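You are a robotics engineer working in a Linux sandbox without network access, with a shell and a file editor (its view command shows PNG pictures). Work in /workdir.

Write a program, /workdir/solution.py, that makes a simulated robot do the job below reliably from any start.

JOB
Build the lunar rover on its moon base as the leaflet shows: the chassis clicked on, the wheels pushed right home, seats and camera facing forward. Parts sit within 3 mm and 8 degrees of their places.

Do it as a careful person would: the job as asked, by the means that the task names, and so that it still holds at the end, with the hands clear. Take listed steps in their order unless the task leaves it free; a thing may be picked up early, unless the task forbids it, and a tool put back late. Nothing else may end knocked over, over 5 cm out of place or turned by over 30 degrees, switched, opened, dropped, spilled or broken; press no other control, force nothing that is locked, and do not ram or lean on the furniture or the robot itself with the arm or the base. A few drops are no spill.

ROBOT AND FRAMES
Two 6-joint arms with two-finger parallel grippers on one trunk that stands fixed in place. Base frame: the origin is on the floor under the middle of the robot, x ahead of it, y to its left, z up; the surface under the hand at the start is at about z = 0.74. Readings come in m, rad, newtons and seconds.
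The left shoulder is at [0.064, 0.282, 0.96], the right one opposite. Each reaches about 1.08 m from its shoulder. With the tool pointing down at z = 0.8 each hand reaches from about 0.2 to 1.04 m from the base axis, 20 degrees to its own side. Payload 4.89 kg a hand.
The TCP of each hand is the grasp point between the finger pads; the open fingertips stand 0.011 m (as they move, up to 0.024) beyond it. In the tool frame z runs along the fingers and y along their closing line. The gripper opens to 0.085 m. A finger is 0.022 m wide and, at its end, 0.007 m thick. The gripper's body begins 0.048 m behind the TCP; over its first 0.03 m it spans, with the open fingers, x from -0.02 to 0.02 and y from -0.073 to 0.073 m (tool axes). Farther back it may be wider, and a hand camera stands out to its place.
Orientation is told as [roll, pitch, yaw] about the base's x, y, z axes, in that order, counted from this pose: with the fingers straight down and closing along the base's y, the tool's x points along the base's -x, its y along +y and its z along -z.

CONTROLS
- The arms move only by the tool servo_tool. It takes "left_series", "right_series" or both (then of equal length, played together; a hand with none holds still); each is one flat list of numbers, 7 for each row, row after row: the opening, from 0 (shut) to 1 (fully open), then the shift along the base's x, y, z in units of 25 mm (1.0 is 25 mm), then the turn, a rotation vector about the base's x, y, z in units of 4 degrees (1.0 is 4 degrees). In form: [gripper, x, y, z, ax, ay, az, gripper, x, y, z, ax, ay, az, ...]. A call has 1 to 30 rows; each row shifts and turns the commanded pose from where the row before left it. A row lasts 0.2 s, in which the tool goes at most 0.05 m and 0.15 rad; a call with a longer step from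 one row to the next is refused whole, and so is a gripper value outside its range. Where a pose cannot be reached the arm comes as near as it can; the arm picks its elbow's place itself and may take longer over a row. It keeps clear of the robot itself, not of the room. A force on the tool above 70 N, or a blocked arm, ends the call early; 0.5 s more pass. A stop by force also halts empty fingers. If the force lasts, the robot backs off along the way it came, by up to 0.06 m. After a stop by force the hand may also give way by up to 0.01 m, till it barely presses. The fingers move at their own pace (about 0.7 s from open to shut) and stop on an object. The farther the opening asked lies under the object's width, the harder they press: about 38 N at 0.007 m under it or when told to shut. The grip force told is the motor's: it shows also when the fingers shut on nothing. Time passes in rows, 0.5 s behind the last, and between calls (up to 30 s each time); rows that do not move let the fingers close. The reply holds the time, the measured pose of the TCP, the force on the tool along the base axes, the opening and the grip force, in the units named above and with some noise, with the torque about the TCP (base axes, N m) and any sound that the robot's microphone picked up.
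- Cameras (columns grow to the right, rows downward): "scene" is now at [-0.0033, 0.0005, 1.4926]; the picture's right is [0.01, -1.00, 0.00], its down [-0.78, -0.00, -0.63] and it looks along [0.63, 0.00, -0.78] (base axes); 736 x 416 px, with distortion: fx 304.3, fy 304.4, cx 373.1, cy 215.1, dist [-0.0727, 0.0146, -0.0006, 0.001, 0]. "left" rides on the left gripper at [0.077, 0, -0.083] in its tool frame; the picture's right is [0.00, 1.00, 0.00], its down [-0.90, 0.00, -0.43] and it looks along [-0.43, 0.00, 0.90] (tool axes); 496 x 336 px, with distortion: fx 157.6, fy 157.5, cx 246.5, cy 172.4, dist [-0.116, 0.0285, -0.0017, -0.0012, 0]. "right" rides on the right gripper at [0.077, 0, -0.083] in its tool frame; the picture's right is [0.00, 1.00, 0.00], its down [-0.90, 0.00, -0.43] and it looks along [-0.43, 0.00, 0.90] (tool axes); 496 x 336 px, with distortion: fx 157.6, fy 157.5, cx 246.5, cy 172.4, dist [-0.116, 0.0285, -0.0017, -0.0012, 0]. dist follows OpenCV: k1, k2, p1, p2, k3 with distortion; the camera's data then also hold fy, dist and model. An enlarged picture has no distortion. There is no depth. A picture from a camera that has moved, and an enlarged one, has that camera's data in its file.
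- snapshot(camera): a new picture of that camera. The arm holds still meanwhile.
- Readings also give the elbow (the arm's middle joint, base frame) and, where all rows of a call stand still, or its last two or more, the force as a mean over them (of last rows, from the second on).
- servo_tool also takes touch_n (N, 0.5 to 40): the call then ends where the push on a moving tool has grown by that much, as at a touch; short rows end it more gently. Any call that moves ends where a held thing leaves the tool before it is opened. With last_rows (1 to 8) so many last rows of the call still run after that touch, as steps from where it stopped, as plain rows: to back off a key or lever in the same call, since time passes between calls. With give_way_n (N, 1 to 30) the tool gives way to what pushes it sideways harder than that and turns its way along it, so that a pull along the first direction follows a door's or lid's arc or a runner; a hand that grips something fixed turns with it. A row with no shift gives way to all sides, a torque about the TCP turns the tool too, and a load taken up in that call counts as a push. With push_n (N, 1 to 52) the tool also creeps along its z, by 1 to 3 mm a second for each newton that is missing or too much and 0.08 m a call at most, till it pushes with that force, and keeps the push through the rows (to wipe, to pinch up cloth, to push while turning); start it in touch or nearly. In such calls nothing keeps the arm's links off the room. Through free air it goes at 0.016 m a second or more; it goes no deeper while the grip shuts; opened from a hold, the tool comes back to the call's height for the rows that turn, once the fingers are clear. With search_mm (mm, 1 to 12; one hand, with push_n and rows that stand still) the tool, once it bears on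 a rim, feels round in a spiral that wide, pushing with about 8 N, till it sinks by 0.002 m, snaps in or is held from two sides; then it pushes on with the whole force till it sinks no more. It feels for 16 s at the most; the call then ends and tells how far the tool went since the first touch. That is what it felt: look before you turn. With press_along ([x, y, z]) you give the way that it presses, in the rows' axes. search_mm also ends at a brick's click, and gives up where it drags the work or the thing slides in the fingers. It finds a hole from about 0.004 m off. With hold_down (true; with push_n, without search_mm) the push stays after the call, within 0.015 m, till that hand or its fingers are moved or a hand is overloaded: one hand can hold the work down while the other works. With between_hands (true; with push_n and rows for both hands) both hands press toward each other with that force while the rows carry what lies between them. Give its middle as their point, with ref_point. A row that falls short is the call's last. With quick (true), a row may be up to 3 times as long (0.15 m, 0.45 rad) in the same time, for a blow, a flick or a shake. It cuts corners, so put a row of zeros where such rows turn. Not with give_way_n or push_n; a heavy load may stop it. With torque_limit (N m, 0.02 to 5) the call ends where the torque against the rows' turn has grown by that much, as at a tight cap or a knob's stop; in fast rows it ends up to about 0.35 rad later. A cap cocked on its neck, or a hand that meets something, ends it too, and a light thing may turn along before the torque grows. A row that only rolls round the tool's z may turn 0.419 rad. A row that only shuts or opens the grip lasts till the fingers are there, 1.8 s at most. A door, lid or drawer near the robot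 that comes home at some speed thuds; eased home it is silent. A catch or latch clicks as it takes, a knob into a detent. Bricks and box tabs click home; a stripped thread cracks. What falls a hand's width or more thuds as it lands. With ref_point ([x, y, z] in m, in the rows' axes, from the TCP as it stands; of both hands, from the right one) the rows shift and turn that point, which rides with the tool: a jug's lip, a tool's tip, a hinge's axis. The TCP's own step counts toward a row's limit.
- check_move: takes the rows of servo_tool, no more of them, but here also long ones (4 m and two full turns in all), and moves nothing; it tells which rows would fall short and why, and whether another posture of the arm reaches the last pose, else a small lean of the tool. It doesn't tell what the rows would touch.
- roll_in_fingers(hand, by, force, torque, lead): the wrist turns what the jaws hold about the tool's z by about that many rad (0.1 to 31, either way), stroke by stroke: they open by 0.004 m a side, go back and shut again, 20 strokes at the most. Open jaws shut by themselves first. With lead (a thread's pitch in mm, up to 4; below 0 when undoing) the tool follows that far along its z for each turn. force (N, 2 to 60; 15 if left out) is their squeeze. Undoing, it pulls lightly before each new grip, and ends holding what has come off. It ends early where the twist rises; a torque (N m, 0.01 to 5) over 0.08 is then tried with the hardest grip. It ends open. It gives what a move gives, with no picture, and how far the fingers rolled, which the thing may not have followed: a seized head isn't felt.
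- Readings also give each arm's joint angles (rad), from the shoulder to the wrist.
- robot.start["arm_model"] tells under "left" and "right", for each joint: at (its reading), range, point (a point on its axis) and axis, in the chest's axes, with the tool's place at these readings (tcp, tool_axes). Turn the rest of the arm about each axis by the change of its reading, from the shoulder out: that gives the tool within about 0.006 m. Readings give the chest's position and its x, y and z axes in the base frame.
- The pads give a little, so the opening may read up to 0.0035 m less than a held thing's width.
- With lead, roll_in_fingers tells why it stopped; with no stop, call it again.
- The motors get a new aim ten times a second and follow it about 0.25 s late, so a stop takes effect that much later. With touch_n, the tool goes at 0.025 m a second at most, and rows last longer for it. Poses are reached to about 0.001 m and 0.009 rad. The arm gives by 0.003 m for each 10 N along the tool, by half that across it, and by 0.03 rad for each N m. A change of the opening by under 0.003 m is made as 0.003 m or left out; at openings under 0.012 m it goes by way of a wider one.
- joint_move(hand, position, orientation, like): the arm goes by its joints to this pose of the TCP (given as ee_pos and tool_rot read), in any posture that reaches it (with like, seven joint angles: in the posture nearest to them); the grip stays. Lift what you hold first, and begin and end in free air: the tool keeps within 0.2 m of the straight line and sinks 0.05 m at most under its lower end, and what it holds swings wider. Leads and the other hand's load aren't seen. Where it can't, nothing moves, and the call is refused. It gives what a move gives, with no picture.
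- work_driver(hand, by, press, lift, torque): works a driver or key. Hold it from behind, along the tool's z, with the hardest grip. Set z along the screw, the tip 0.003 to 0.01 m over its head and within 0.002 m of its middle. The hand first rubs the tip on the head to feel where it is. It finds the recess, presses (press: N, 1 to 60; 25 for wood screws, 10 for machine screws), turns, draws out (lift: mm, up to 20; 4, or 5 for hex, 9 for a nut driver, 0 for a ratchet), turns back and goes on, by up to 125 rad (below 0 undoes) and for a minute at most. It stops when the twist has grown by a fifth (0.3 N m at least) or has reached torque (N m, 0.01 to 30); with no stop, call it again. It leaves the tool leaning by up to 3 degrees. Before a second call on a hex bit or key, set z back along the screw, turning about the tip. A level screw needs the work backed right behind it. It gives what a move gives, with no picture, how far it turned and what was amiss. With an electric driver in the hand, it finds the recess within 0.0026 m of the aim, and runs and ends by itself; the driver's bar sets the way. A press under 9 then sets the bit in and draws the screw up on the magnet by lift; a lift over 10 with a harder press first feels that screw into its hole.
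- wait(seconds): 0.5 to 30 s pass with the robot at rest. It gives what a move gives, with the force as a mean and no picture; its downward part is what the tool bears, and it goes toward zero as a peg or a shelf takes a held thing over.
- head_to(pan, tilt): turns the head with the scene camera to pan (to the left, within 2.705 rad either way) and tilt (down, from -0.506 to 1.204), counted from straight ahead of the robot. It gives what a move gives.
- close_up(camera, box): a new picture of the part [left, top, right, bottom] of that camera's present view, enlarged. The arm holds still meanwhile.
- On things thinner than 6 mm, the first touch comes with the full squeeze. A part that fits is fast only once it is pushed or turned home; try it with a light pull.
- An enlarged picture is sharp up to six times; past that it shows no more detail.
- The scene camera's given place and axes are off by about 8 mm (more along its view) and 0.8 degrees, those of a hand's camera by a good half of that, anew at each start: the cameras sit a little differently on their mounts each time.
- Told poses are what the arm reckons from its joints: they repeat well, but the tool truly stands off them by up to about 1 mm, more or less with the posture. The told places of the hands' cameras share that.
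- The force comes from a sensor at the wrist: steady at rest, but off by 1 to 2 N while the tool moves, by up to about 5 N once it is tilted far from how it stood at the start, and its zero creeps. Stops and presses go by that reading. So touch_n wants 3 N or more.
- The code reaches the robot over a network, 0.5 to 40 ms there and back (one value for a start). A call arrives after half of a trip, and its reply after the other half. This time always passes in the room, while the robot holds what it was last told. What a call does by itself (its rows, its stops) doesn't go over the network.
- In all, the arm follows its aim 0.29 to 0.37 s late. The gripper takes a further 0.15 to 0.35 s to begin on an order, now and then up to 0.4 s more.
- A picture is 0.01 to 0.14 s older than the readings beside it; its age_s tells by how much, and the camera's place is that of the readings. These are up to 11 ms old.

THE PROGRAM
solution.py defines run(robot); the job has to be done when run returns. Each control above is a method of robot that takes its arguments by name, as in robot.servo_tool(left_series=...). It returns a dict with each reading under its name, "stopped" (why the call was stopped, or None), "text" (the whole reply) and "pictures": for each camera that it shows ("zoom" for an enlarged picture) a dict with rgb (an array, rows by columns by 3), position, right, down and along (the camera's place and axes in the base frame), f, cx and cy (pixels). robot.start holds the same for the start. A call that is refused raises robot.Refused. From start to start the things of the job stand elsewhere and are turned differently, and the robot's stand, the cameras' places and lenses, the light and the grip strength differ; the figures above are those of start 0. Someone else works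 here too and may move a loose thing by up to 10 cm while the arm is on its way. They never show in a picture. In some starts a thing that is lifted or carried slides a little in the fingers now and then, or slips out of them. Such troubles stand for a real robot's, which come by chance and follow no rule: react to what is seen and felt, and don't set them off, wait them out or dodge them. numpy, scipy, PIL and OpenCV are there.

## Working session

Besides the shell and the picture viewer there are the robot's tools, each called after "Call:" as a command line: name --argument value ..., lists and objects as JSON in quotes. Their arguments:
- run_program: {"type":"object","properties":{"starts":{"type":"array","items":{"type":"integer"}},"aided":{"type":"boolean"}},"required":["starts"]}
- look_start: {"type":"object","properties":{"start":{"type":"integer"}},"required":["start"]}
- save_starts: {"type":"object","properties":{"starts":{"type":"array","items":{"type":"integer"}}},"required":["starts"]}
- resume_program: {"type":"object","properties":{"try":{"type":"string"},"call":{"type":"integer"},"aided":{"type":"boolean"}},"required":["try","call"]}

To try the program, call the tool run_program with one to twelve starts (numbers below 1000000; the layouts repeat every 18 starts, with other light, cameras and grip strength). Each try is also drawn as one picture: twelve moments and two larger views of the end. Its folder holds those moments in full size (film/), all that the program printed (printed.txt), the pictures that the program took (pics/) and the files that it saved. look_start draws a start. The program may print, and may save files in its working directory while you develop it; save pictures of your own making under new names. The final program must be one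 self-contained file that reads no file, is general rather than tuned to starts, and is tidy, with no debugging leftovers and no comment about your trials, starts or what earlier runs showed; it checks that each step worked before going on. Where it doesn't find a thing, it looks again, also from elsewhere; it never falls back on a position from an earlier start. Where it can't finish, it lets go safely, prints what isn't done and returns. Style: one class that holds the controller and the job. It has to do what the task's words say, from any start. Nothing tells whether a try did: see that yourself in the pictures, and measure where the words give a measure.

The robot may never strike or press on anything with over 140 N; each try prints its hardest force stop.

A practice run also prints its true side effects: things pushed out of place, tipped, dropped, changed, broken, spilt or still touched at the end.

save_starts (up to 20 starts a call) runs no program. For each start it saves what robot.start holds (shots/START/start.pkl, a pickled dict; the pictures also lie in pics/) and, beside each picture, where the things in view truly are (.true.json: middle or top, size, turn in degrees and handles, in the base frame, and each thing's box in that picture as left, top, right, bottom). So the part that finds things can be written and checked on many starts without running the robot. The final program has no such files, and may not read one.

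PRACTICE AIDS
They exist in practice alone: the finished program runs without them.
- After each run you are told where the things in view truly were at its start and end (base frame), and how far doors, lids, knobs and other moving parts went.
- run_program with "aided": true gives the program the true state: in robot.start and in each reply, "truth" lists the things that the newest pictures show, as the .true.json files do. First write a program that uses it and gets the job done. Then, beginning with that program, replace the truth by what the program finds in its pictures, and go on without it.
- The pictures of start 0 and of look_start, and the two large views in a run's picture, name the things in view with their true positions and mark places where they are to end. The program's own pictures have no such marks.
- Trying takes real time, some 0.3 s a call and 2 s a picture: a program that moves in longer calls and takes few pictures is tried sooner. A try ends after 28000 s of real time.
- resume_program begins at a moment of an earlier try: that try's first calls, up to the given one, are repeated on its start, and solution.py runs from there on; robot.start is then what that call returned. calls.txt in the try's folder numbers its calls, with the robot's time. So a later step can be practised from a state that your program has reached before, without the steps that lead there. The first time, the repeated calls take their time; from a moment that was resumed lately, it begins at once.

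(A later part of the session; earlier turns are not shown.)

View /tmp/o.png

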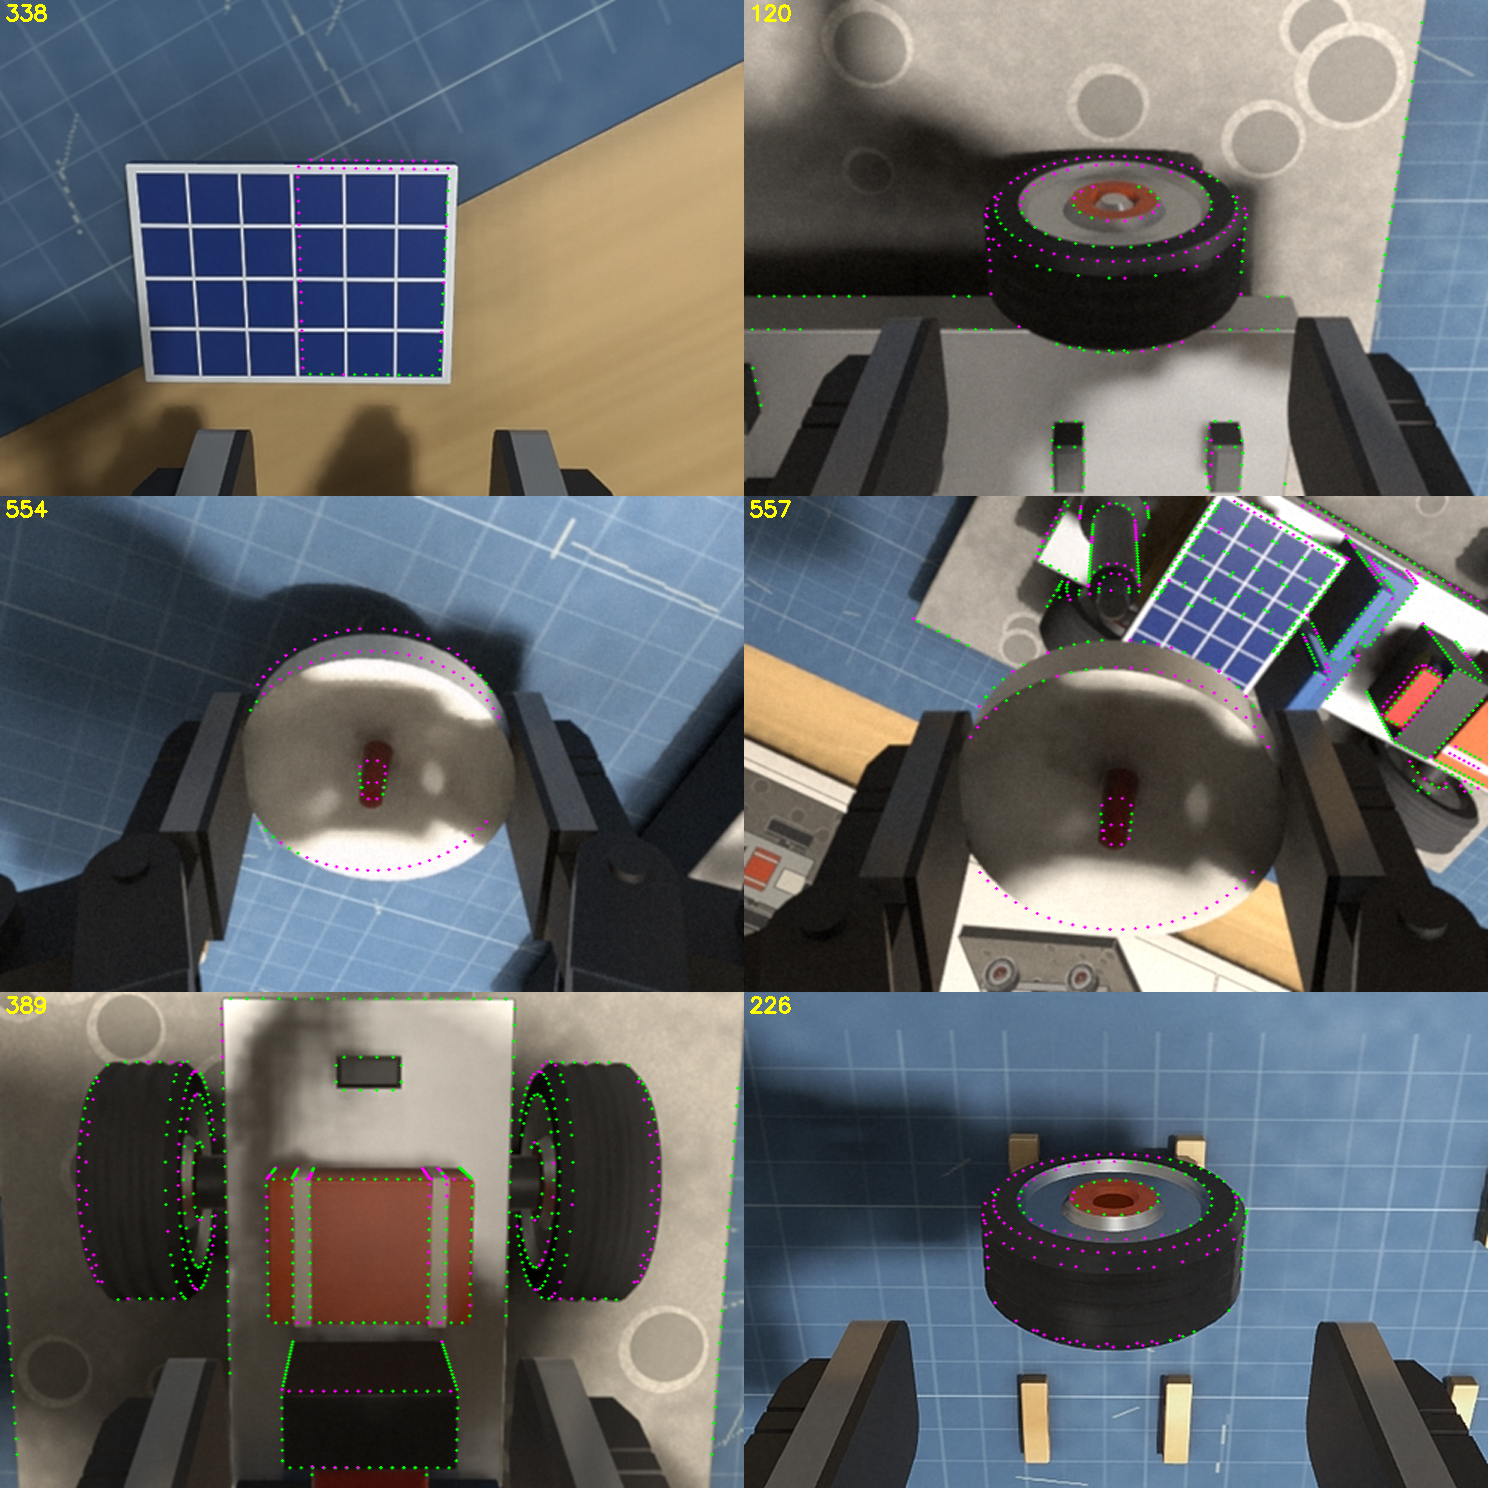

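```bash
cd /workdir/dev; wc -l *.py
```

```text
    41 _exp.py
    53 ba.py
    10 build.py
    15 calib0.py
    26 col.py
    28 col2.py
   122 collect1.py
   410 core.py
     6 data.py
    72 debug.py
    23 e1.py
     4 ed.py
   157 find.py
    52 geo.py
    63 geo2.py
   553 job.py
    30 mkexp.py
   109 models.py
    12 mont.py
   240 plan.py
    34 rv.py
   134 see.py
    12 t1.py
    30 t10.py
    19 t11.py
    22 t12.py
    25 t13.py
    42 t2.py
    11 t3.py
    15 t4.py
    30 t5.py
    10 t6.py
    43 t7.py
    12 t8.py
    10 t9.py
    14 viz.py
    97 xlib.py
  2586 total
```

```bash
cd /workdir/dev; cat core.py
```

```text
import contextlib
import functools
import itertools
from types import SimpleNamespace as Record

import cv2
import numpy as np
from scipy.spatial import KDTree
from scipy.spatial.transform import Rotation

MM = 0.001
TABLE, MAT = 0.74, 0.008
EX, EY, EZ = np.eye(3)
SIDES = (-1, 1)
ANYHOW = np.eye(6)
LEVEL = ANYHOW[[0, 1, 5]]


# ---------------------------------------------------------------- poses

def unit(v):
    return v / (np.linalg.norm(v, axis=-1, keepdims=True) + 1e-12)


def turn(vector):
    return Rotation.from_rotvec(vector).as_matrix()


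def pose(rot=np.eye(3), at=(0, 0, 0)):
    rot, at = np.asarray(rot, float), np.asarray(at, float)
    out = np.zeros(np.broadcast_shapes(rot.shape[:-2], at.shape[:-1]) + (4, 4))
    out[..., :3, :3], out[..., :3, 3], out[..., 3, 3] = rot, at, 1
    return out


def shift(*at):
    return pose(at=at if len(at) == 3 else at[0])


def inv(p):
    return np.linalg.inv(p)


def carry(p, points):
    """The points, given in the frame of the pose(s) p, in the outer frame."""
    return points @ np.swapaxes(p[..., :3, :3], -1, -2) + p[..., None, :3, 3]


def angle(a, b):
    return np.degrees(np.arccos(np.clip(np.sum(unit(a) * unit(b), -1), -1, 1)))


# ---------------------------------------------------------------- shapes (given in mm)

def box(x, y, z, paint="", bevel=0.0, sharp=True):
    """A block; a single figure reaches to both sides. Only a sharp solid's edges are looked for."""
    span = np.array([(-s, s) if np.isscalar(s) else sorted(s) for s in (x, y, z)]) * MM
    return Record(form="box", span=span, paint=paint, bevel=bevel * MM, sharp=sharp)


def drum(axis, centre, span, radius, paint="", sharp=True):
    """A cylinder or cone along an axis; centre holds its other two coordinates."""
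    foot = np.insert(np.array(centre, float), axis, 0) * MM
    return Record(form="drum", axis=axis, foot=foot, span=np.array(span) * MM,
                  radius=np.resize(radius, 2) * MM, paint=paint, sharp=sharp)


def border(polygon, normal):
    """The printed lines round a polygon on a face with this normal."""
    return [(a, b, normal) for a, b in zip(polygon, np.roll(polygon, -1, 0))]


def frame(x, y, z, normal):
    return border([(-x, -y, z), (x, -y, z), (x, y, z), (-x, y, z)], normal)


def cell(x, y, half_x, half_y, z):
    """The middles of the four borders of a printed cell."""
    return ([((x + side * half_x, y - 1, z), (x + side * half_x, y + 1, z), EZ) for side in SIDES]
            + [((x - 1, y + side * half_y, z), (x + 1, y + side * half_y, z), EZ) for side in SIDES])


def circle(z, radius):
    t = np.linspace(0, 2 * np.pi, round(2 * radius), endpoint=False)
    radius /= np.cos(t[1] / 2)
    return border(np.c_[radius * np.cos(t), radius * np.sin(t), np.full_like(t, z)], EZ if z > 0 else -EZ)


def steps(a, b, gap):
    """The middles of the equal pieces, about gap long, of the way from a to b."""
    count = max(1, round(np.linalg.norm(np.subtract(b, a)) / gap))
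    return a + np.multiply.outer((np.arange(count) + 0.5) / count, np.subtract(b, a))


def ring(solid, count):
    """Radial and tangent directions round a drum."""
    u, v = np.roll(np.eye(3), -solid.axis - 1, 0)[:2]
    t = (np.arange(count)[:, None] + 0.5) * 2 * np.pi / count
    return u * np.cos(t) + v * np.sin(t), v * np.cos(t) - u * np.sin(t)


def planes(solid):
    """Outward normals and offsets of the planes that bound a solid."""
    if solid.form == "box":
        return np.r_[-np.eye(3), np.eye(3)], np.r_[-solid.span[:, 0], solid.span[:, 1]]
    along, radial = np.eye(3)[solid.axis], ring(solid, 12)[0]
    side = unit(radial - along * np.diff(solid.radius) / np.diff(solid.span))
    rim = solid.foot + along * solid.span[0] + radial * solid.radius[0]
    return np.r_[side, [-along, along]], np.r_[np.sum(side * rim, 1), -solid.span[0], solid.span[1]]


def corners(solid):
    if solid.form == "box":
        return np.array(list(itertools.product(*solid.span)))
    along, radial = np.eye(3)[solid.axis], ring(solid, 12)[0]
    return np.concatenate([solid.foot + along * h + radial * r for h, r in zip(solid.span, solid.radius)])


def solid_edges(solid, gap):
    """Rows of: point, tangent, the two faces' normals, rounding radius, side (for a drum's limbs)."""
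    if solid.form == "box":
        inner = solid.span + [solid.bevel, -solid.bevel]
        for k, i, j in itertools.product(range(3), (0, 1), (0, 1)):
            a, b = (k + 1) % 3, (k + 2) % 3
            ends = np.zeros((2, 3))
            ends[:, k], ends[:, a], ends[:, b] = inner[k], inner[a, i], inner[b, j]
            for p in steps(*ends, gap):
                yield *p, *np.eye(3)[k], *np.eye(3)[a] * (2 * i - 1), *np.eye(3)[b] * (2 * j - 1), solid.bevel, 0
        return
    along = np.eye(3)[solid.axis]
    slope = (np.diff(solid.radius) / np.diff(solid.span))[0]
    for i in (0, 1):
        for radial, tangent in zip(*ring(solid, max(8, round(2 * np.pi * solid.radius[i] / gap)))):
            p = solid.foot + along * solid.span[i] + radial * solid.radius[i]
            yield *p, *tangent, *along * (2 * i - 1), *unit(radial - along * slope), 0, 0
    if abs(slope) < 0.3:
        for h, side in itertools.product(steps(*solid.span, gap), (-1, 1)):
            yield *(solid.foot + along * h), *along, *np.zeros(6), np.interp(h, solid.span, solid.radius), side


def solid_skin(solid, gap):
    """Rows of: a point of the surface, its normal."""
    if solid.form == "box":
        for k, i in itertools.product(range(3), (0, 1)):
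            grid = [solid.span[a, i:i + 1] if a == k else steps(*solid.span[a], gap) for a in range(3)]
            for p in itertools.product(*grid):
                yield *p, *np.eye(3)[k] * (2 * i - 1)
        return
    along = np.eye(3)[solid.axis]
    slope = (np.diff(solid.radius) / np.diff(solid.span))[0]
    rings = [(h, np.interp(h, solid.span, solid.radius), None) for h in steps(*solid.span, gap / np.hypot(1, slope))]
    rings += [(solid.span[i], r, along * (2 * i - 1)) for i in (0, 1) for r in steps(0, solid.radius[i], gap)]
    for h, r, normal in rings:
        for radial in ring(solid, max(3, round(2 * np.pi * r / gap)))[0]:
            yield *(solid.foot + along * h + radial * r), *(unit(radial - along * slope) if normal is None else normal)


def inside(hulls, points, margin=0.0):
    return np.any([(points @ n.T < d + margin).all(-1) for n, d in hulls], 0)


def shape(solids, lines=(), gap=2.0):
    """A thing's model: its solids, and samples of its edges and its surface.

    lines are printed borders: (start, end, the face's normal).
    """
    gap *= MM
    hulls = [planes(s) for s in solids]
    edges, owner, skin, paint = [], [], [], []
    for k, solid in enumerate(solids):
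        others = [h for h in hulls if h is not hulls[k]] or [(np.zeros((1, 3)), np.full(1, -1.0))]
        rows = np.array(list(solid_edges(solid, gap)))
        corner = rows[:, :3] + (rows[:, 6:9] + rows[:, 9:12]) * rows[:, 12:13]
        first, second = rows[:, 6:9] * 0.3 * MM, rows[:, 9:12] * 0.3 * MM
        a, b, both = (inside(others, corner + d) for d in (first - second, second - first, first + second))
        rows = rows[((rows[:, 13] != 0) | ~((a & b) | ((a | b) & ~both))) & solid.sharp]
        edges += list(rows)
        owner += [k] * len(rows)
        rows = np.array(list(solid_skin(solid, 2 * gap)))
        rows = rows[~inside(others, rows[:, :3] + rows[:, 3:] * 0.3 * MM)]
        skin += list(rows)
        paint += [solid.paint] * len(rows)
    for start, end, normal in lines:
        for p in steps(np.multiply(start, MM), np.multiply(end, MM), gap):
            edges.append((*p, *unit(np.subtract(end, start)), *normal, *normal, 0, 0))
            owner.append(-1)
    edges, skin = np.array(edges), np.array(skin)
    points = np.r_[skin[:, :3], edges[edges[:, 13] == 0, :3]]
    middle = (points.min(0) + points.max(0)) / 2
    plain = (KDTree(edges[:, :3]).query(skin[:, :3])[0] > 2.5 * MM) & (np.array(paint) != "gold")
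    return Record(plain=plain, solids=solids, hulls=hulls, point=edges[:, :3], tangent=edges[:, 3:6], face_a=edges[:, 6:9],
                  face_b=edges[:, 9:12], rounding=edges[:, 12], limb=edges[:, 13], owner=np.array(owner),
                  skin=skin[:, :3], skin_normal=skin[:, 3:], skin_paint=np.array(paint), points=points,
                  middle=middle, size=np.linalg.norm(points - middle, axis=1).mean(), grain=0.55 * gap)


def thing(solids, lines=(), gap=2.0, fine_lines=()):
    """A model with a rougher one for searching."""
    return Record(**vars(shape(solids, [*lines, *fine_lines], gap)), rough=shape(solids, lines, 2 * gap))


def shaded(hulls, points, eye, margin, owner=None):
    """Which points have one of the solids, grown by margin, between them and the eye."""
    hidden = np.zeros(points.shape[:-1], bool)
    for k, (normal, offset) in enumerate(hulls):
        here = points @ normal.T - (offset + margin)
        there = eye @ normal.T - (offset + margin)
        t = here / (here - there + 1e-12)
        enter = np.where(here > 0, np.where(there > 0, 2, t), 0).max(-1)
        leave = np.where(there > 0, t, 1).min(-1)
        hidden = hidden | (enter < leave) & (True if owner is None else owner != k)
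    return hidden


def outline(model, eye):
    """The edge samples as seen from the eye(s) (model's frame): their places, and weights (0: unseen)."""
    eye = eye[..., None, :]
    sight = unit(eye - model.point)
    a, b = np.sum(model.face_a * sight, -1), np.sum(model.face_b * sight, -1)
    middle = unit(model.face_a + model.face_b)
    side = unit(np.cross(model.tangent, sight))
    side *= np.where(model.limb != 0, model.limb, np.sign(np.sum(side * middle, -1)))[..., None]
    contour = a * b <= 0
    points = model.point + model.rounding[:, None] * np.where(contour[..., None], side, middle)
    crease = 0.5 * np.clip((np.minimum(a, b) - 0.08) / 0.15, 0, 1)
    weight = np.where(contour, 1.0, crease) * np.sqrt(1.001 - np.sum(model.tangent * sight, -1) ** 2)
    return points, weight * ~shaded(model.hulls, points, eye, -0.25 * MM, model.owner)


# ---------------------------------------------------------------- pictures

def as_view(picture, mount=np.eye(4)):
    """An undistorted picture with its camera's pose, as told and as corrected by the mount."""
    u, _, vt = np.linalg.svd(np.array([picture[k] for k in ("right", "down", "along")], float).T)
    told = pose(u @ vt, picture["position"])
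    return Record(rgb=picture["rgb"], f=picture["f"], centre=np.array([picture["cx"], picture["cy"]]),
                  told=told, camera=told @ mount, levels={}, screens=[])


def project(view, points):
    q = (points - view.camera[:3, 3]) @ view.camera[:3, :3]
    return q[..., :2] / np.maximum(q[..., 2:], 0.01) * view.f + view.centre, q


def sample(image, uv):
    flat = uv.reshape(-1, 2).astype(np.float32)
    rows = np.resize(flat, (-(-len(flat) // 1024), 1024, 2))
    out = cv2.remap(image, rows, None, cv2.INTER_LINEAR).reshape((-1,) + image.shape[2:])
    return out[:len(flat)].reshape(uv.shape[:-1] + image.shape[2:])


def level(view, point, grain):
    """The view at about this many metres to a pixel at the point, with its gradients' tensor."""
    native = project(view, point)[1][2] / view.f
    scale = 2 ** (max(0, round(2 * np.log2(max(grain / native, 0.1)))) / 2)
    if scale not in view.levels:
        image = view.rgb.astype(np.float32)
        if scale > 1:
            image = cv2.resize(image, None, fx=1 / scale, fy=1 / scale, interpolation=cv2.INTER_AREA)
        smooth = cv2.GaussianBlur(image, (0, 0), 0.9 if scale == 1 else 0.6)
        gx, gy = (cv2.Scharr(smooth, cv2.CV_32F, dx, 1 - dx) / 32 for dx in (1, 0))
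        tensor = np.dstack([(gx * gx).mean(2), (gx * gy).mean(2), (gy * gy).mean(2), smooth.mean(2)])
        view.levels[scale] = Record(image=image, tensor=tensor, f=view.f / scale,
                                    centre=(view.centre + 0.5) / scale - 0.5, stack=[])
    return Record(**vars(view.levels[scale]), camera=view.camera, screens=view.screens)


def edge_strength(tensor, normal):
    """The gradient across an edge with this normal, and how surely (0 to 1) such an edge is there."""
    nx, ny = normal[..., 0], normal[..., 1]
    across = np.maximum(tensor[..., 0] * nx * nx + 2 * tensor[..., 1] * nx * ny + tensor[..., 2] * ny * ny, 0)
    aligned = across / (tensor[..., 0] + tensor[..., 2] + 1e-3)
    floor = (0.9 + 0.018 * tensor[..., 3]) ** 2
    return np.sqrt(across), across / (across + floor) * aligned ** 4


def in_picture(view, uv):
    return ((uv > 3) & (uv < np.array(view.tensor.shape[1::-1]) - 4)).all(-1)


def unscreened(view, points):
    """Which of the points no other known thing hides."""
    free = np.ones(points.shape[:-1], bool)
    for model, at in view.screens:
        back = inv(at)
        free &= ~shaded(model.hulls, carry(back, points), carry(back, view.camera[None, :3, 3]), 1.2 * MM)
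    return free


def edge_pixels(model, poses, points, view):
    """The edge samples' pixels, their places in the camera's frame, and the edges' normals in the picture."""
    uv, q = project(view, points)
    tangent = model.tangent @ np.swapaxes(poses[:, :3, :3], 1, 2) @ view.camera[:3, :3]
    along = unit(tangent[..., :2] * q[..., 2:] - q[..., :2] * tangent[..., 2:])
    return uv, q, np.stack([-along[..., 1], along[..., 0]], -1)


def match_edges(model, poses, view, reach):
    """For the model at each pose, looks for the picture's edges within reach pixels of its own.

    Gives for each sample: the miss (pixels), how sure it is, the sample's weight, its place, and
    the miss's gradient by that place.
    """
    eye = view.camera[:3, 3]
    points, weight = outline(model, carry(inv(poses), eye[None])[:, 0])
    points = carry(poses, points)
    uv, q, normal = edge_pixels(model, poses, points, view)
    weight = weight * in_picture(view, uv) * unscreened(view, points)
    seen = weight > 0
    offsets = np.arange(-np.ceil(reach) - 1, np.ceil(reach) + 2)
    miss, sure = np.zeros(weight.shape), np.zeros(weight.shape)
    if seen.any():
        n = normal[seen][:, None]
        slope, strength = edge_strength(sample(view.tensor, uv[seen][:, None] + offsets[:, None] * n), n)
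        before, here, after = slope[:, :-2], slope[:, 1:-1], slope[:, 2:]
        peak = (here >= before) & (here > after)
        where = offsets[1:-1] + peak * 0.5 * (after - before) / np.maximum(2 * here - before - after, 1e-6)
        strength = strength[:, 1:-1] * peak
        liking = strength * np.sqrt(here / (here.max(1, keepdims=True) + 1e-6)) * np.exp(-(where / reach) ** 2)
        best = np.arange(len(here)), liking.argmax(1)
        miss[seen], sure[seen] = where[best], strength[best]
    inward = -np.sum(normal * q[..., :2], -1, keepdims=True) / q[..., 2:]
    gradient = np.concatenate([normal, inward], -1) * (view.f / q[..., 2:]) @ view.camera[:3, :3].T
    return Record(miss=miss, sure=sure, weight=weight, points=points, gradient=gradient, uv=uv)


def trust(found, reach):
    return found.weight * found.sure / (1 + (found.miss / (0.35 * reach)) ** 2) ** 2


def fit(model, poses, views, grains, ways=ANYHOW):
    """Draws each pose onto the edges in the views, from coarse to fine grain (m to a pixel).

    ways holds the moves that it may make, each as a shift and a turn about its middle.
    """
    poses = np.array(poses, float).reshape(-1, 4, 4)
    ways = np.array(ways) / np.repeat([1, model.size], 3)
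    for grain in grains:
        levels = [level(v, carry(poses, model.middle[None]).mean((0, 1)), grain) for v in views]
        for reach in (5, 3.5, 2.5):
            pivot = carry(poses, model.middle[None])
            found = [match_edges(model, poses, v, reach) for v in levels]
            f = Record(**{k: np.concatenate([getattr(m, k) for m in found], 1) for k in vars(found[0])})
            rows = np.concatenate([f.gradient, np.cross(f.points - pivot, f.gradient)], -1) @ ways.T
            damping, miss = 0.05 * np.mean(f.gradient ** 2) * np.eye(len(ways)), f.miss
            for spread in (2.0, 1.0, 1.0):
                weighted = np.swapaxes(rows * trust(f, reach * spread)[..., None], 1, 2)
                amounts = np.linalg.solve(weighted @ rows + damping, weighted @ miss[..., None])
                f.miss = miss - (rows @ amounts)[..., 0]
            step = amounts[..., 0] @ ways
            poses = shift(pivot[:, 0] + step[:, :3]) @ pose(turn(step[:, 3:])) @ shift(-pivot[:, 0]) @ poses
    return poses


def support(model, poses, views, grain):
    """For each pose, the share of its visible edges that the views show in their place."""
    poses = np.reshape(poses, (-1, 4, 4))
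    hits = total = 0
    for view in views:
        f = match_edges(model, poses, level(view, carry(poses, model.middle[None]).mean((0, 1)), grain), 2.0)
        hits = hits + np.sum(f.weight * np.minimum(1, 1.3 * f.sure) * np.exp(-(f.miss / 1.3) ** 2), 1)
        total = total + f.weight.sum(1)
    return hits / (total + 1)


def mosaic(pictures):
    """One view from overlapping enlargements that one camera took from one place."""
    f = np.median([p["f"] for p in pictures])
    corners = np.array([(np.array([(0, 0), p["rgb"].shape[1::-1]]) - (p["cx"], p["cy"])) * f / p["f"]
                        for p in pictures])
    centre = -corners[:, 0].min(0)
    size = tuple(int(n) for n in corners[:, 1].max(0) + centre)
    total, weights = np.zeros(size[::-1] + (3,), np.float32), np.zeros(size[::-1] + (1,), np.float32)
    for p in pictures:
        k = f / p["f"]
        warp = np.array([[k, 0, centre[0] - k * p["cx"]], [0, k, centre[1] - k * p["cy"]]])
        ramps = [np.minimum(np.arange(n), np.arange(n)[::-1]) ** 2 for n in p["rgb"].shape[:2]]
        weight = cv2.warpAffine(np.outer(*ramps).astype(np.float32), warp, size)[..., None]
        total += cv2.warpAffine(p["rgb"], warp, size, flags=cv2.INTER_CUBIC, borderMode=cv2.BORDER_REPLICATE) * weight
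        weights += weight
    rgb = np.round(total / np.maximum(weights, 1e-6)).astype(np.uint8)
    return dict(pictures[0], rgb=rgb, f=f, cx=centre[0], cy=centre[1])


def calibrate(views, things, grains, doubt):
    """Finds how the views' camera sits on its mount, together with the things' poses.

    things holds (model, pose, ways); doubt is the mount's expected error (3 shifts, 3 turns).
    The views are corrected in place; gives the mount and the poses.
    """
    mount, poses = inv(views[0].told) @ views[0].camera, [at for _, at, _ in things]
    for grain, reach in itertools.product(grains, (5, 3.5, 2.5)):
        count = 6 + 6 * len(things)
        stiff, pull = np.zeros((count, count)), np.zeros(count)
        for view, (k, (model, _, ways)) in itertools.product(views, enumerate(things)):
            f = match_edges(model, poses[k][None], level(view, poses[k][:3, 3], grain), reach)
            gradient, points, axes = f.gradient[0], f.points[0], view.camera[:3, :3]
            rows = np.zeros((len(points), count))
            rows[:, :6] = -np.c_[gradient @ axes, np.cross(points - view.camera[:3, 3], gradient) @ axes]
            rows[:, 6 * k + 6:6 * k + 12] = np.c_[gradient, np.cross(points - poses[k][:3, 3], gradient)] * ways.sum(0)
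            weighted = rows.T * trust(f, 1.5 * reach)[0] / 4
            stiff, pull = stiff + weighted @ rows, pull + weighted @ f.miss[0]
        prior = 1 / np.square(doubt)
        pull[:6] -= prior * np.r_[mount[:3, 3], Rotation.from_matrix(mount[:3, :3]).as_rotvec()]
        step = np.linalg.solve(stiff + np.diag(np.r_[prior, np.full(count - 6, 1e3)]), pull).reshape(-1, 6)
        mount = mount @ pose(turn(step[0, 3:]), step[0, :3])
        poses = [pose(turn(s[3:]) @ at[:3, :3], at[:3, 3] + s[:3]) for s, at in zip(step[1:], poses)]
        for view in views:
            view.camera = view.told @ mount
    return mount, poses
```

```bash
cd /workdir/dev; cat find.py models.py
```

```text
from core import *
from scipy import sparse

# For each paint: stretches of tint (log red/green, log blue/green), each with its range of brightness.
PAINTS = dict(
    mat=[((-0.17, 0.15), (-0.28, 0.23), (50, 200)), ((-0.22, 0.18), (-0.5, 0.4), (1, 60))],
    wood=[((0.08, -0.27), (0.29, -0.47), (20, 260))],
    navy=[((-0.3, 0.4), (-0.65, 0.6), (10, 170)), ((-0.06, 0.26), (-0.3, 0.7), (25, 200))],
    black=[((-0.1, 0.08), (0.1, -0.12), (1, 85))],
    grey=[((-0.07, 0.05), (0.07, -0.11), (35, 240))],
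    white=[((-0.05, 0.03), (0.07, -0.11), (65, 260))],
    gold=[((0.05, -0.6), (0.45, -1.8), (15, 260))],
    orange=[((0.45, -0.25), (0.9, -0.6), (20, 260)), ((0.7, -0.2), (0.95, -1.1), (20, 150))],
    red=[((0.5, -0.05), (1.2, -0.25), (20, 260))],
)


def paint_maps(image):
    """For each paint, how well (0 to 1) each pixel speaks for a thing of that paint; under "", for any thing."""
    image = cv2.GaussianBlur(image, (0, 0), 0.7)
    light, logs = image.mean(2) + 1, np.log(image + 3)
    u, v, spread = logs[..., 0] - logs[..., 1], logs[..., 2] - logs[..., 1], 0.055 + 1.5 / light
    lit_mat = (np.hypot(u + 0.23, v - 0.19) < 0.14) & (light > 70)
    if lit_mat.mean() > 0.04:
        u, v = u - np.median(u[lit_mat]) - 0.23, v - np.median(v[lit_mat]) + 0.19
    like = {}
    for paint, stretches in PAINTS.items():
        for (u0, v0), (u1, v1), (dim, bright) in stretches:
            du, dv = u1 - u0, v1 - v0
            t = np.clip(((u - u0) * du + (v - v0) * dv) / (du * du + dv * dv), 0, 1)
            off = ((u - u0 - t * du) ** 2 + (v - v0 - t * dv) ** 2) / spread ** 2
            off += (np.log(np.clip(light, dim, bright) / light) / 0.2) ** 2
            like[paint] = np.maximum(like.get(paint, 0), np.exp(-off / 2))
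    ground = np.maximum(like["mat"], like["wood"])
    thing = np.max([like[p] for p in like if p not in ("mat", "wood")], 0) + 0.03
    maps = {p: (0.7 * like[p] + 0.3 * thing) / (ground + thing) for p in like}
    return maps | {"": thing / (ground + thing), "mat": like["mat"] / (ground + thing)}


def cues(seen):
    """A level's maps, stacked: edges in eight directions, then the paints."""
    if not seen.stack:
        directions = np.arange(8) * np.pi / 8
        edges = [edge_strength(seen.tensor, np.array([np.cos(t), np.sin(t)], np.float32))[1] for t in directions]
        paints = paint_maps(seen.image)
        seen.stack.append(np.array([cv2.GaussianBlur(e, (0, 0), 0.9) for e in edges] + [paints[p] for p in CHANNELS]))
    return seen.stack[0]


CHANNELS = ["", *PAINTS]


def hit_plane(view, uv, height):
    """Where the rays through these pixels meet the level plane(s)."""
    ray = np.concatenate([(uv - view.centre) / view.f, np.ones_like(uv[..., :1])], -1) @ view.camera[:3, :3].T
    eye = view.camera[:3, 3]
    return eye + ray * ((height - eye[2]) / np.minimum(ray[..., 2], -1e-3))[..., None]


def skin_samples(model, poses, view):
    """The surface samples' pixels, the channels of their paints, and their weights (0: unseen)."""
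    eye = carry(inv(poses), view.camera[None, :3, 3])
    facing = np.sum(unit(eye - model.skin) * model.skin_normal, -1)
    weight = np.where(facing > 0.2, facing, 0) * ~shaded(model.hulls, model.skin + model.skin_normal * 0.3 * MM, eye, 0)
    channel = 8 + np.array([CHANNELS.index(p) for p in model.skin_paint])
    points = carry(poses, model.skin)
    return points, np.broadcast_to(channel, weight.shape), weight * (model.skin_paint != "")


def search(model, turns, view, point, radius, floor, keep):
    """The poses that suit the view best, among those of these turns that rest on the floor near the point."""
    seen = level(view, point, model.grain)
    rough = model.rough
    height = floor - ((rough.points - model.middle) @ turns[:, 2].T).min(0)
    centre = project(seen, point)[0]

    def standing(uv):
        return pose(turns, hit_plane(seen, uv, height) - turns @ model.middle)

    poses = standing(centre)
    points, weight = outline(rough, carry(inv(poses), seen.camera[None, :3, 3])[:, 0])
    uv, _, normal = edge_pixels(rough, poses, carry(poses, points), seen)
    channel = np.round(np.arctan2(normal[..., 1], normal[..., 0]) * 8 / np.pi).astype(int) % 8
    skin, skin_channel, skin_weight = skin_samples(rough, poses, seen)
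    uv = np.round(np.concatenate([uv, project(seen, skin)[0]], 1)).astype(int)
    channel = np.c_[channel, skin_channel]
    weight = np.concatenate([share * w / (w.sum(1, keepdims=True) + 1)
                             for share, w in ((0.65, weight), (0.35, skin_weight))], 1)
    reach = int(radius * seen.f / project(seen, point)[1][2]) + 1
    stack = cues(seen)
    rows = np.nonzero(weight)[0]
    uv, channel, weight = uv[weight > 0], channel[weight > 0], weight[weight > 0]
    low, high = uv.min(0) - reach, uv.max(0) + reach + 1
    xs, ys = (np.clip(np.arange(low[k], high[k]), 0, stack.shape[2 - k] - 1) for k in (0, 1))
    patches = np.lib.stride_tricks.sliding_window_view(stack[:, ys[:, None], xs], (2 * reach + 1,) * 2, (1, 2))
    cells, columns = np.unique(np.ravel_multi_index((channel, *(uv - low - reach).T[::-1]), patches.shape[:3]),
                               return_inverse=True)
    table = sparse.csr_matrix((weight.astype(np.float32), (rows, columns)), (len(turns), len(cells)))
    scores = table @ patches[np.unravel_index(cells, patches.shape[:3])].reshape(len(cells), -1)
    offsets = np.stack(np.unravel_index(scores.argmax(1), patches.shape[3:])[::-1], -1) - reach
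    best = np.argsort(-scores.max(1))[:keep]
    return standing(centre + offsets)[best]


def merit(model, poses, views, grain):
    """How well (0 to 1) each pose suits the views: its edges and paints are there, and its faces are plain."""
    poses = np.reshape(poses, (-1, 4, 4))
    sums = np.zeros((4, len(poses)))
    for view in views:
        seen = level(view, carry(poses, model.middle[None]).mean((0, 1)), model.grain)
        points, channel, weight = skin_samples(model, poses, seen)
        uv = project(seen, points)[0]
        weight = weight * in_picture(seen, uv) * unscreened(seen, points)
        x, y = np.moveaxis(np.round(uv).astype(int) * (weight > 0)[..., None], -1, 0)
        plain = weight * model.plain
        sums += np.sum([weight * cues(seen)[channel, y, x], weight, plain * cues(seen)[:8, y, x].max(0), plain], 2)
    painted, cluttered = sums[::2] / (sums[1::2] + 1)
    return 0.7 * support(model, poses, views, grain) + 0.3 * painted - 0.25 * (cluttered - 0.2)


def disc(radius):
    return cv2.getStructuringElement(cv2.MORPH_ELLIPSE, (2 * int(radius) + 1,) * 2)


def table_edge(view, mat):
    """How far the table reaches before the mat's middle; the mat's y points away from the robot."""
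    depths = np.arange(0.17, 0.34, 0.002)
    grid = np.array([[(x, -depth, -0.008) for x in np.linspace(-0.4, 0.4, 40)] for depth in depths])
    light = np.log(sample(view.rgb, project(view, carry(mat, grid))[0]).mean(2) + 20)
    drop = np.median(light[:-3] - light[3:], 1)
    return depths[np.argmax(drop > 0.6 * drop.max()) + 2]


def spots(model, view, floor, region):
    """The points within the region that show a patch of about the model's size and paint, the likeliest first."""
    middle = hit_plane(view, np.array(view.rgb.shape[1::-1]) / 2, floor)
    seen = level(view, middle, 2 * min(model.grain, 2 * MM))
    things, own = cues(seen)[[8, 8 + CHANNELS.index(model.solids[0].paint)]]
    size = model.size * seen.f / project(seen, middle)[1][2]
    taken = cv2.morphologyEx(np.uint8(cv2.GaussianBlur(things, (0, 0), 2) > 0.4), cv2.MORPH_OPEN, disc(2 * size))
    for other, at in view.screens:
        for solid in other.solids:
            cv2.fillConvexPoly(taken, cv2.convexHull(project(seen, carry(at, corners(solid)))[0].astype(np.int32)), 1)
    table = cv2.fillConvexPoly(np.zeros_like(taken), cv2.convexHull(project(seen, region)[0].astype(np.int32)), 1)
    free = table > cv2.dilate(taken, disc(2))
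    response = cv2.GaussianBlur(own * free, (0, 0), 0.5 * size) - 0.3 * cv2.GaussianBlur(things * free, (0, 0), 1.5 * size)
    peaks = np.argwhere((response == cv2.dilate(response, disc(0.7 * size))) & (response > 0.03))
    peaks = peaks[np.argsort(-response[tuple(peaks.T)])]
    return hit_plane(seen, peaks[:, ::-1], floor + model.middle[2])


def postures(ups, yaw_step, yaw_range=360):
    """The turns that point each of these directions of a model upward, at every yaw."""
    ups = unit(np.array(ups, float) + [0, 1e-6, 0])
    tips = turn(unit(np.cross(ups, EZ)) * np.radians(angle(ups, EZ))[:, None])
    yaws = turn(np.outer(np.radians(np.arange(0, yaw_range, yaw_step)), EZ))
    return (yaws @ tips[:, None]).reshape(-1, 3, 3)
from find import *

# ---------------------------------------------------------------- the kit (mm; +x is the rover's rear)

SOCKET = frame(3.3, 6.3, 0, -EZ)
PEGS = [(-86, 0), (-55, 0), (-26, 0), (9, -14.5), (9, 14.5), (52, 0)]
AXLES = (-64.4, 64.4)

MODELS = dict(
    mat=thing([box(400, 160, (-8, 0), "mat")], gap=12),
    leaflet=thing([box(210, (0, 282), (-1, 0), "white")], gap=10),
    base=thing(
        [box(125, 85, (19.5, 20), "grey"), box(125, 85, (0, 19.5), sharp=False)]
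        + [solid for x, r in ((-30, 4.2), (30, 6.2)) for solid in (
            drum(2, (x, 0), (20, 40), 9, "black"), drum(2, (x, 0), (40, 47), r, "grey"),
            drum(2, (x, 0), (47, 48), (r, r - 1), "grey"))], gap=4),
    chassis=thing(
        [box(100, 28, (0, 12), "grey", 0.3), drum(2, (88, 0), (12, 23.5), 3.8, "black")]
        + [box((x - 3, x + 3), (y - 6, y + 6), (12, 19.5), "black") for x, y in PEGS]
        + [drum(1, (x, 6), (-y, y), r, sharp=False) for x in AXLES for y, r in ((34, 5.5), (52.5, 3.3))], gap=3),
    wheel=thing(
        [drum(2, (0, 0), (-7, 7), 24, "black"), drum(2, (0, 0), (-8.9, -7), (22, 24), "black"),
         drum(2, (0, 0), (7, 8.9), (24, 22), "black"), drum(2, (0, 0), (-8.95, 8.95), 17.5, sharp=False),
         drum(2, (0, 0), (-9, 9), 7.9, "red", sharp=False)],
        [line for side in SIDES for r in (17.5, 7.9) for line in circle(9 * side, r)], gap=2.5),
    seat=thing(
        [box(12, 12.5, (0, 12), "navy", 0.3), box((7, 12), 12.5, (12, 39), "navy", 1)],
        SOCKET + [((7, -10, z + e), (7, 10, z + e), -EX) for z in (19, 26, 33) for e in (-1.4, 1.4)]),
    console=thing([box(7, 15, (0, 30), "black", 0.3), box((7, 14.7), 10, (25.3, 29.3), "red", 1)], SOCKET),
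    chest=thing(
        [box(13, 18, (0, 20), "orange", 0.3)],
        SOCKET + [line for y in (-13.5, -10.5, 10.5, 13.5) for line in (
            ((-13, y, 20), (13, y, 20), EZ), ((13, y, 0), (13, y, 20), EX), ((-13, y, 0), (-13, y, 20), -EX))]),
    camera=thing(
        [box(7, 10, (0, 22.5), "white", 0.3), box((-14, 10), 10.2, (22.5, 38), "white", 1.5),
         drum(0, (0, 30.3), (-23, -14), 6, "black")], SOCKET),
    battery=thing([box(16, 19, (0, 22), "gold", 0.3), box(3, 6, (22, 29.5), "black")], SOCKET),
    roof=thing(
        [box(13, 23, (0, 11), "navy"), box(20, 28, (11, 13.7), "navy", sharp=False), box(20, 28, (13.7, 14.2), "navy")],
        SOCKET + frame(18.4, 26.3, 14.2, EZ),
        fine_lines=[line for i in range(-2, 2) for j in range(-3, 3)
                    for line in cell(9.5 * i + 4.75, 8.9 * j + 4.45, 4.15, 3.85, 14.2)]),
    mast=thing(
        [drum(2, (0, 0), (0, 14), 10, "grey"), drum(2, (0, 0), (14, 18), (10, 6), "grey"),
         drum(2, (0, 0), (18, 62), 6, "grey"), drum(2, (0, 0), (62, 71.5), 3.5, "grey")], circle(0, 4.3)),
    dish=thing(
        [drum(2, (0, 0), (0, 12), 8, "white"), drum(2, (0, 0), (12, 17.5), (8, 24), "white"),
         drum(2, (0, 0), (17.5, 25.3), 24, "white"), drum(2, (0, 0), (25.3, 30.5), (2.3, 1.9), "red")], circle(0, 4)),
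)

AROUND = np.c_[np.cos(np.arange(8) * np.pi / 4), np.sin(np.arange(8) * np.pi / 4), np.zeros(8)]
FACES = np.r_[np.eye(3), -np.eye(3)]


def leanings(ups):
    """These axis directions, and each of them leant over in eight ways, as on the mat's edge."""
    return [up + 0.38 * np.roll(way, np.abs(up).argmax() + 1) for up in ups for way in [0 * EZ, *AROUND]]


def meridian(last):
    return [(np.sin(t), 0, np.cos(t)) for t in np.radians(np.arange(0, last + 1, 10))]


TURNS = dict(
    chassis=postures(leanings([EZ])[:1], 5), wheel=postures(meridian(90), 10), mast=postures(meridian(130), 12),
    dish=postures(meridian(180), 15), **{k: postures(leanings(FACES), 15) for k in ("seat", "console", "camera")},
    **{k: postures(leanings(FACES[[0, 1, 2, 5]]), 15) for k in ("chest", "battery", "roof")})

LEAFLET_TURNS = postures([EZ], 3)[75:106] @ turn(np.radians(70) * EX)

# The patches by which each part may be pinched: the closing axis, and the box between the pads.
GRIPS = dict(
    chassis=[(1, box(14, 28, (0, 12)))],
    wheel=[(1, box(1, 24, 7))],
    seat=[(axis, box(12, 12.5, (0, 12))) for axis in (0, 1)],
    console=[(1, box(7, 15, (0, 30))), (0, box((-7, 14.7), 9, (25.5, 29)))],
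    chest=[(axis, box(13, 18, (0, 20))) for axis in (0, 1)],
    camera=[(1, box((-12, 9), 10.2, (18, 38))), (0, box((-23, 10), 4, (26, 34)))],
    battery=[(axis, box(16, 19, (0, 22))) for axis in (0, 1)],
    roof=[(axis, patch) for axis in (0, 1) for patch in (box(20, 28, (11, 14.2)), box(13, 23, (0, 10)))],
    mast=[(1, box(1, 6, (28, 58)))],
    dish=[(1, box(1, 24, (17.5, 25.3)))],
)

# The turns that leave each part the same.
SAME = {kind: pose(postures([EZ], step)) for kind, step in dict(
    base=360, chassis=360, seat=360, console=360, camera=360, chest=180, battery=180, roof=180,
    wheel=15, mast=15, dish=15).items()}
SAME["wheel"] = np.r_[SAME["wheel"], SAME["wheel"] @ pose(turn(np.pi * EY))]


def place(name, kind, at, way=-EZ, depth=7.5, rot=np.eye(3), on=None):
    """Where a part belongs (given from the chassis' foot, kept from the base's), its way on, and how deep it goes."""
    return Record(name=name, kind=kind, home=pose(rot, np.add(at, (0, 0, 40)) * MM), way=way, depth=depth * MM, on=on)


STEPS = [
    place("chassis", "chassis", (0, 0, 0), depth=8),
    *[place(f"{end} {hand} wheel", "wheel", (x, 43 * side, 6), -side * EY, 18.5, turn(np.pi / 2 * EX))
      for end, x in zip(("front", "rear"), AXLES) for hand, side in zip(("left", "right"), SIDES)],
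    *[place(f"{hand} seat", "seat", (9, 14.5 * side, 12)) for hand, side in zip(("left", "right"), SIDES)],
    place("console", "console", (-26, 0, 12)),
    place("chest", "chest", (-55, 0, 12)),
    place("camera", "camera", (-86, 0, 12)),
    place("battery", "battery", (52, 0, 12)),
    place("roof", "roof", (52, 0, 34), on="battery"),
    place("mast", "mast", (88, 0, 12), depth=11.5),
    place("dish", "dish", (88, 0, 74), depth=9.5, on="mast"),
]
```

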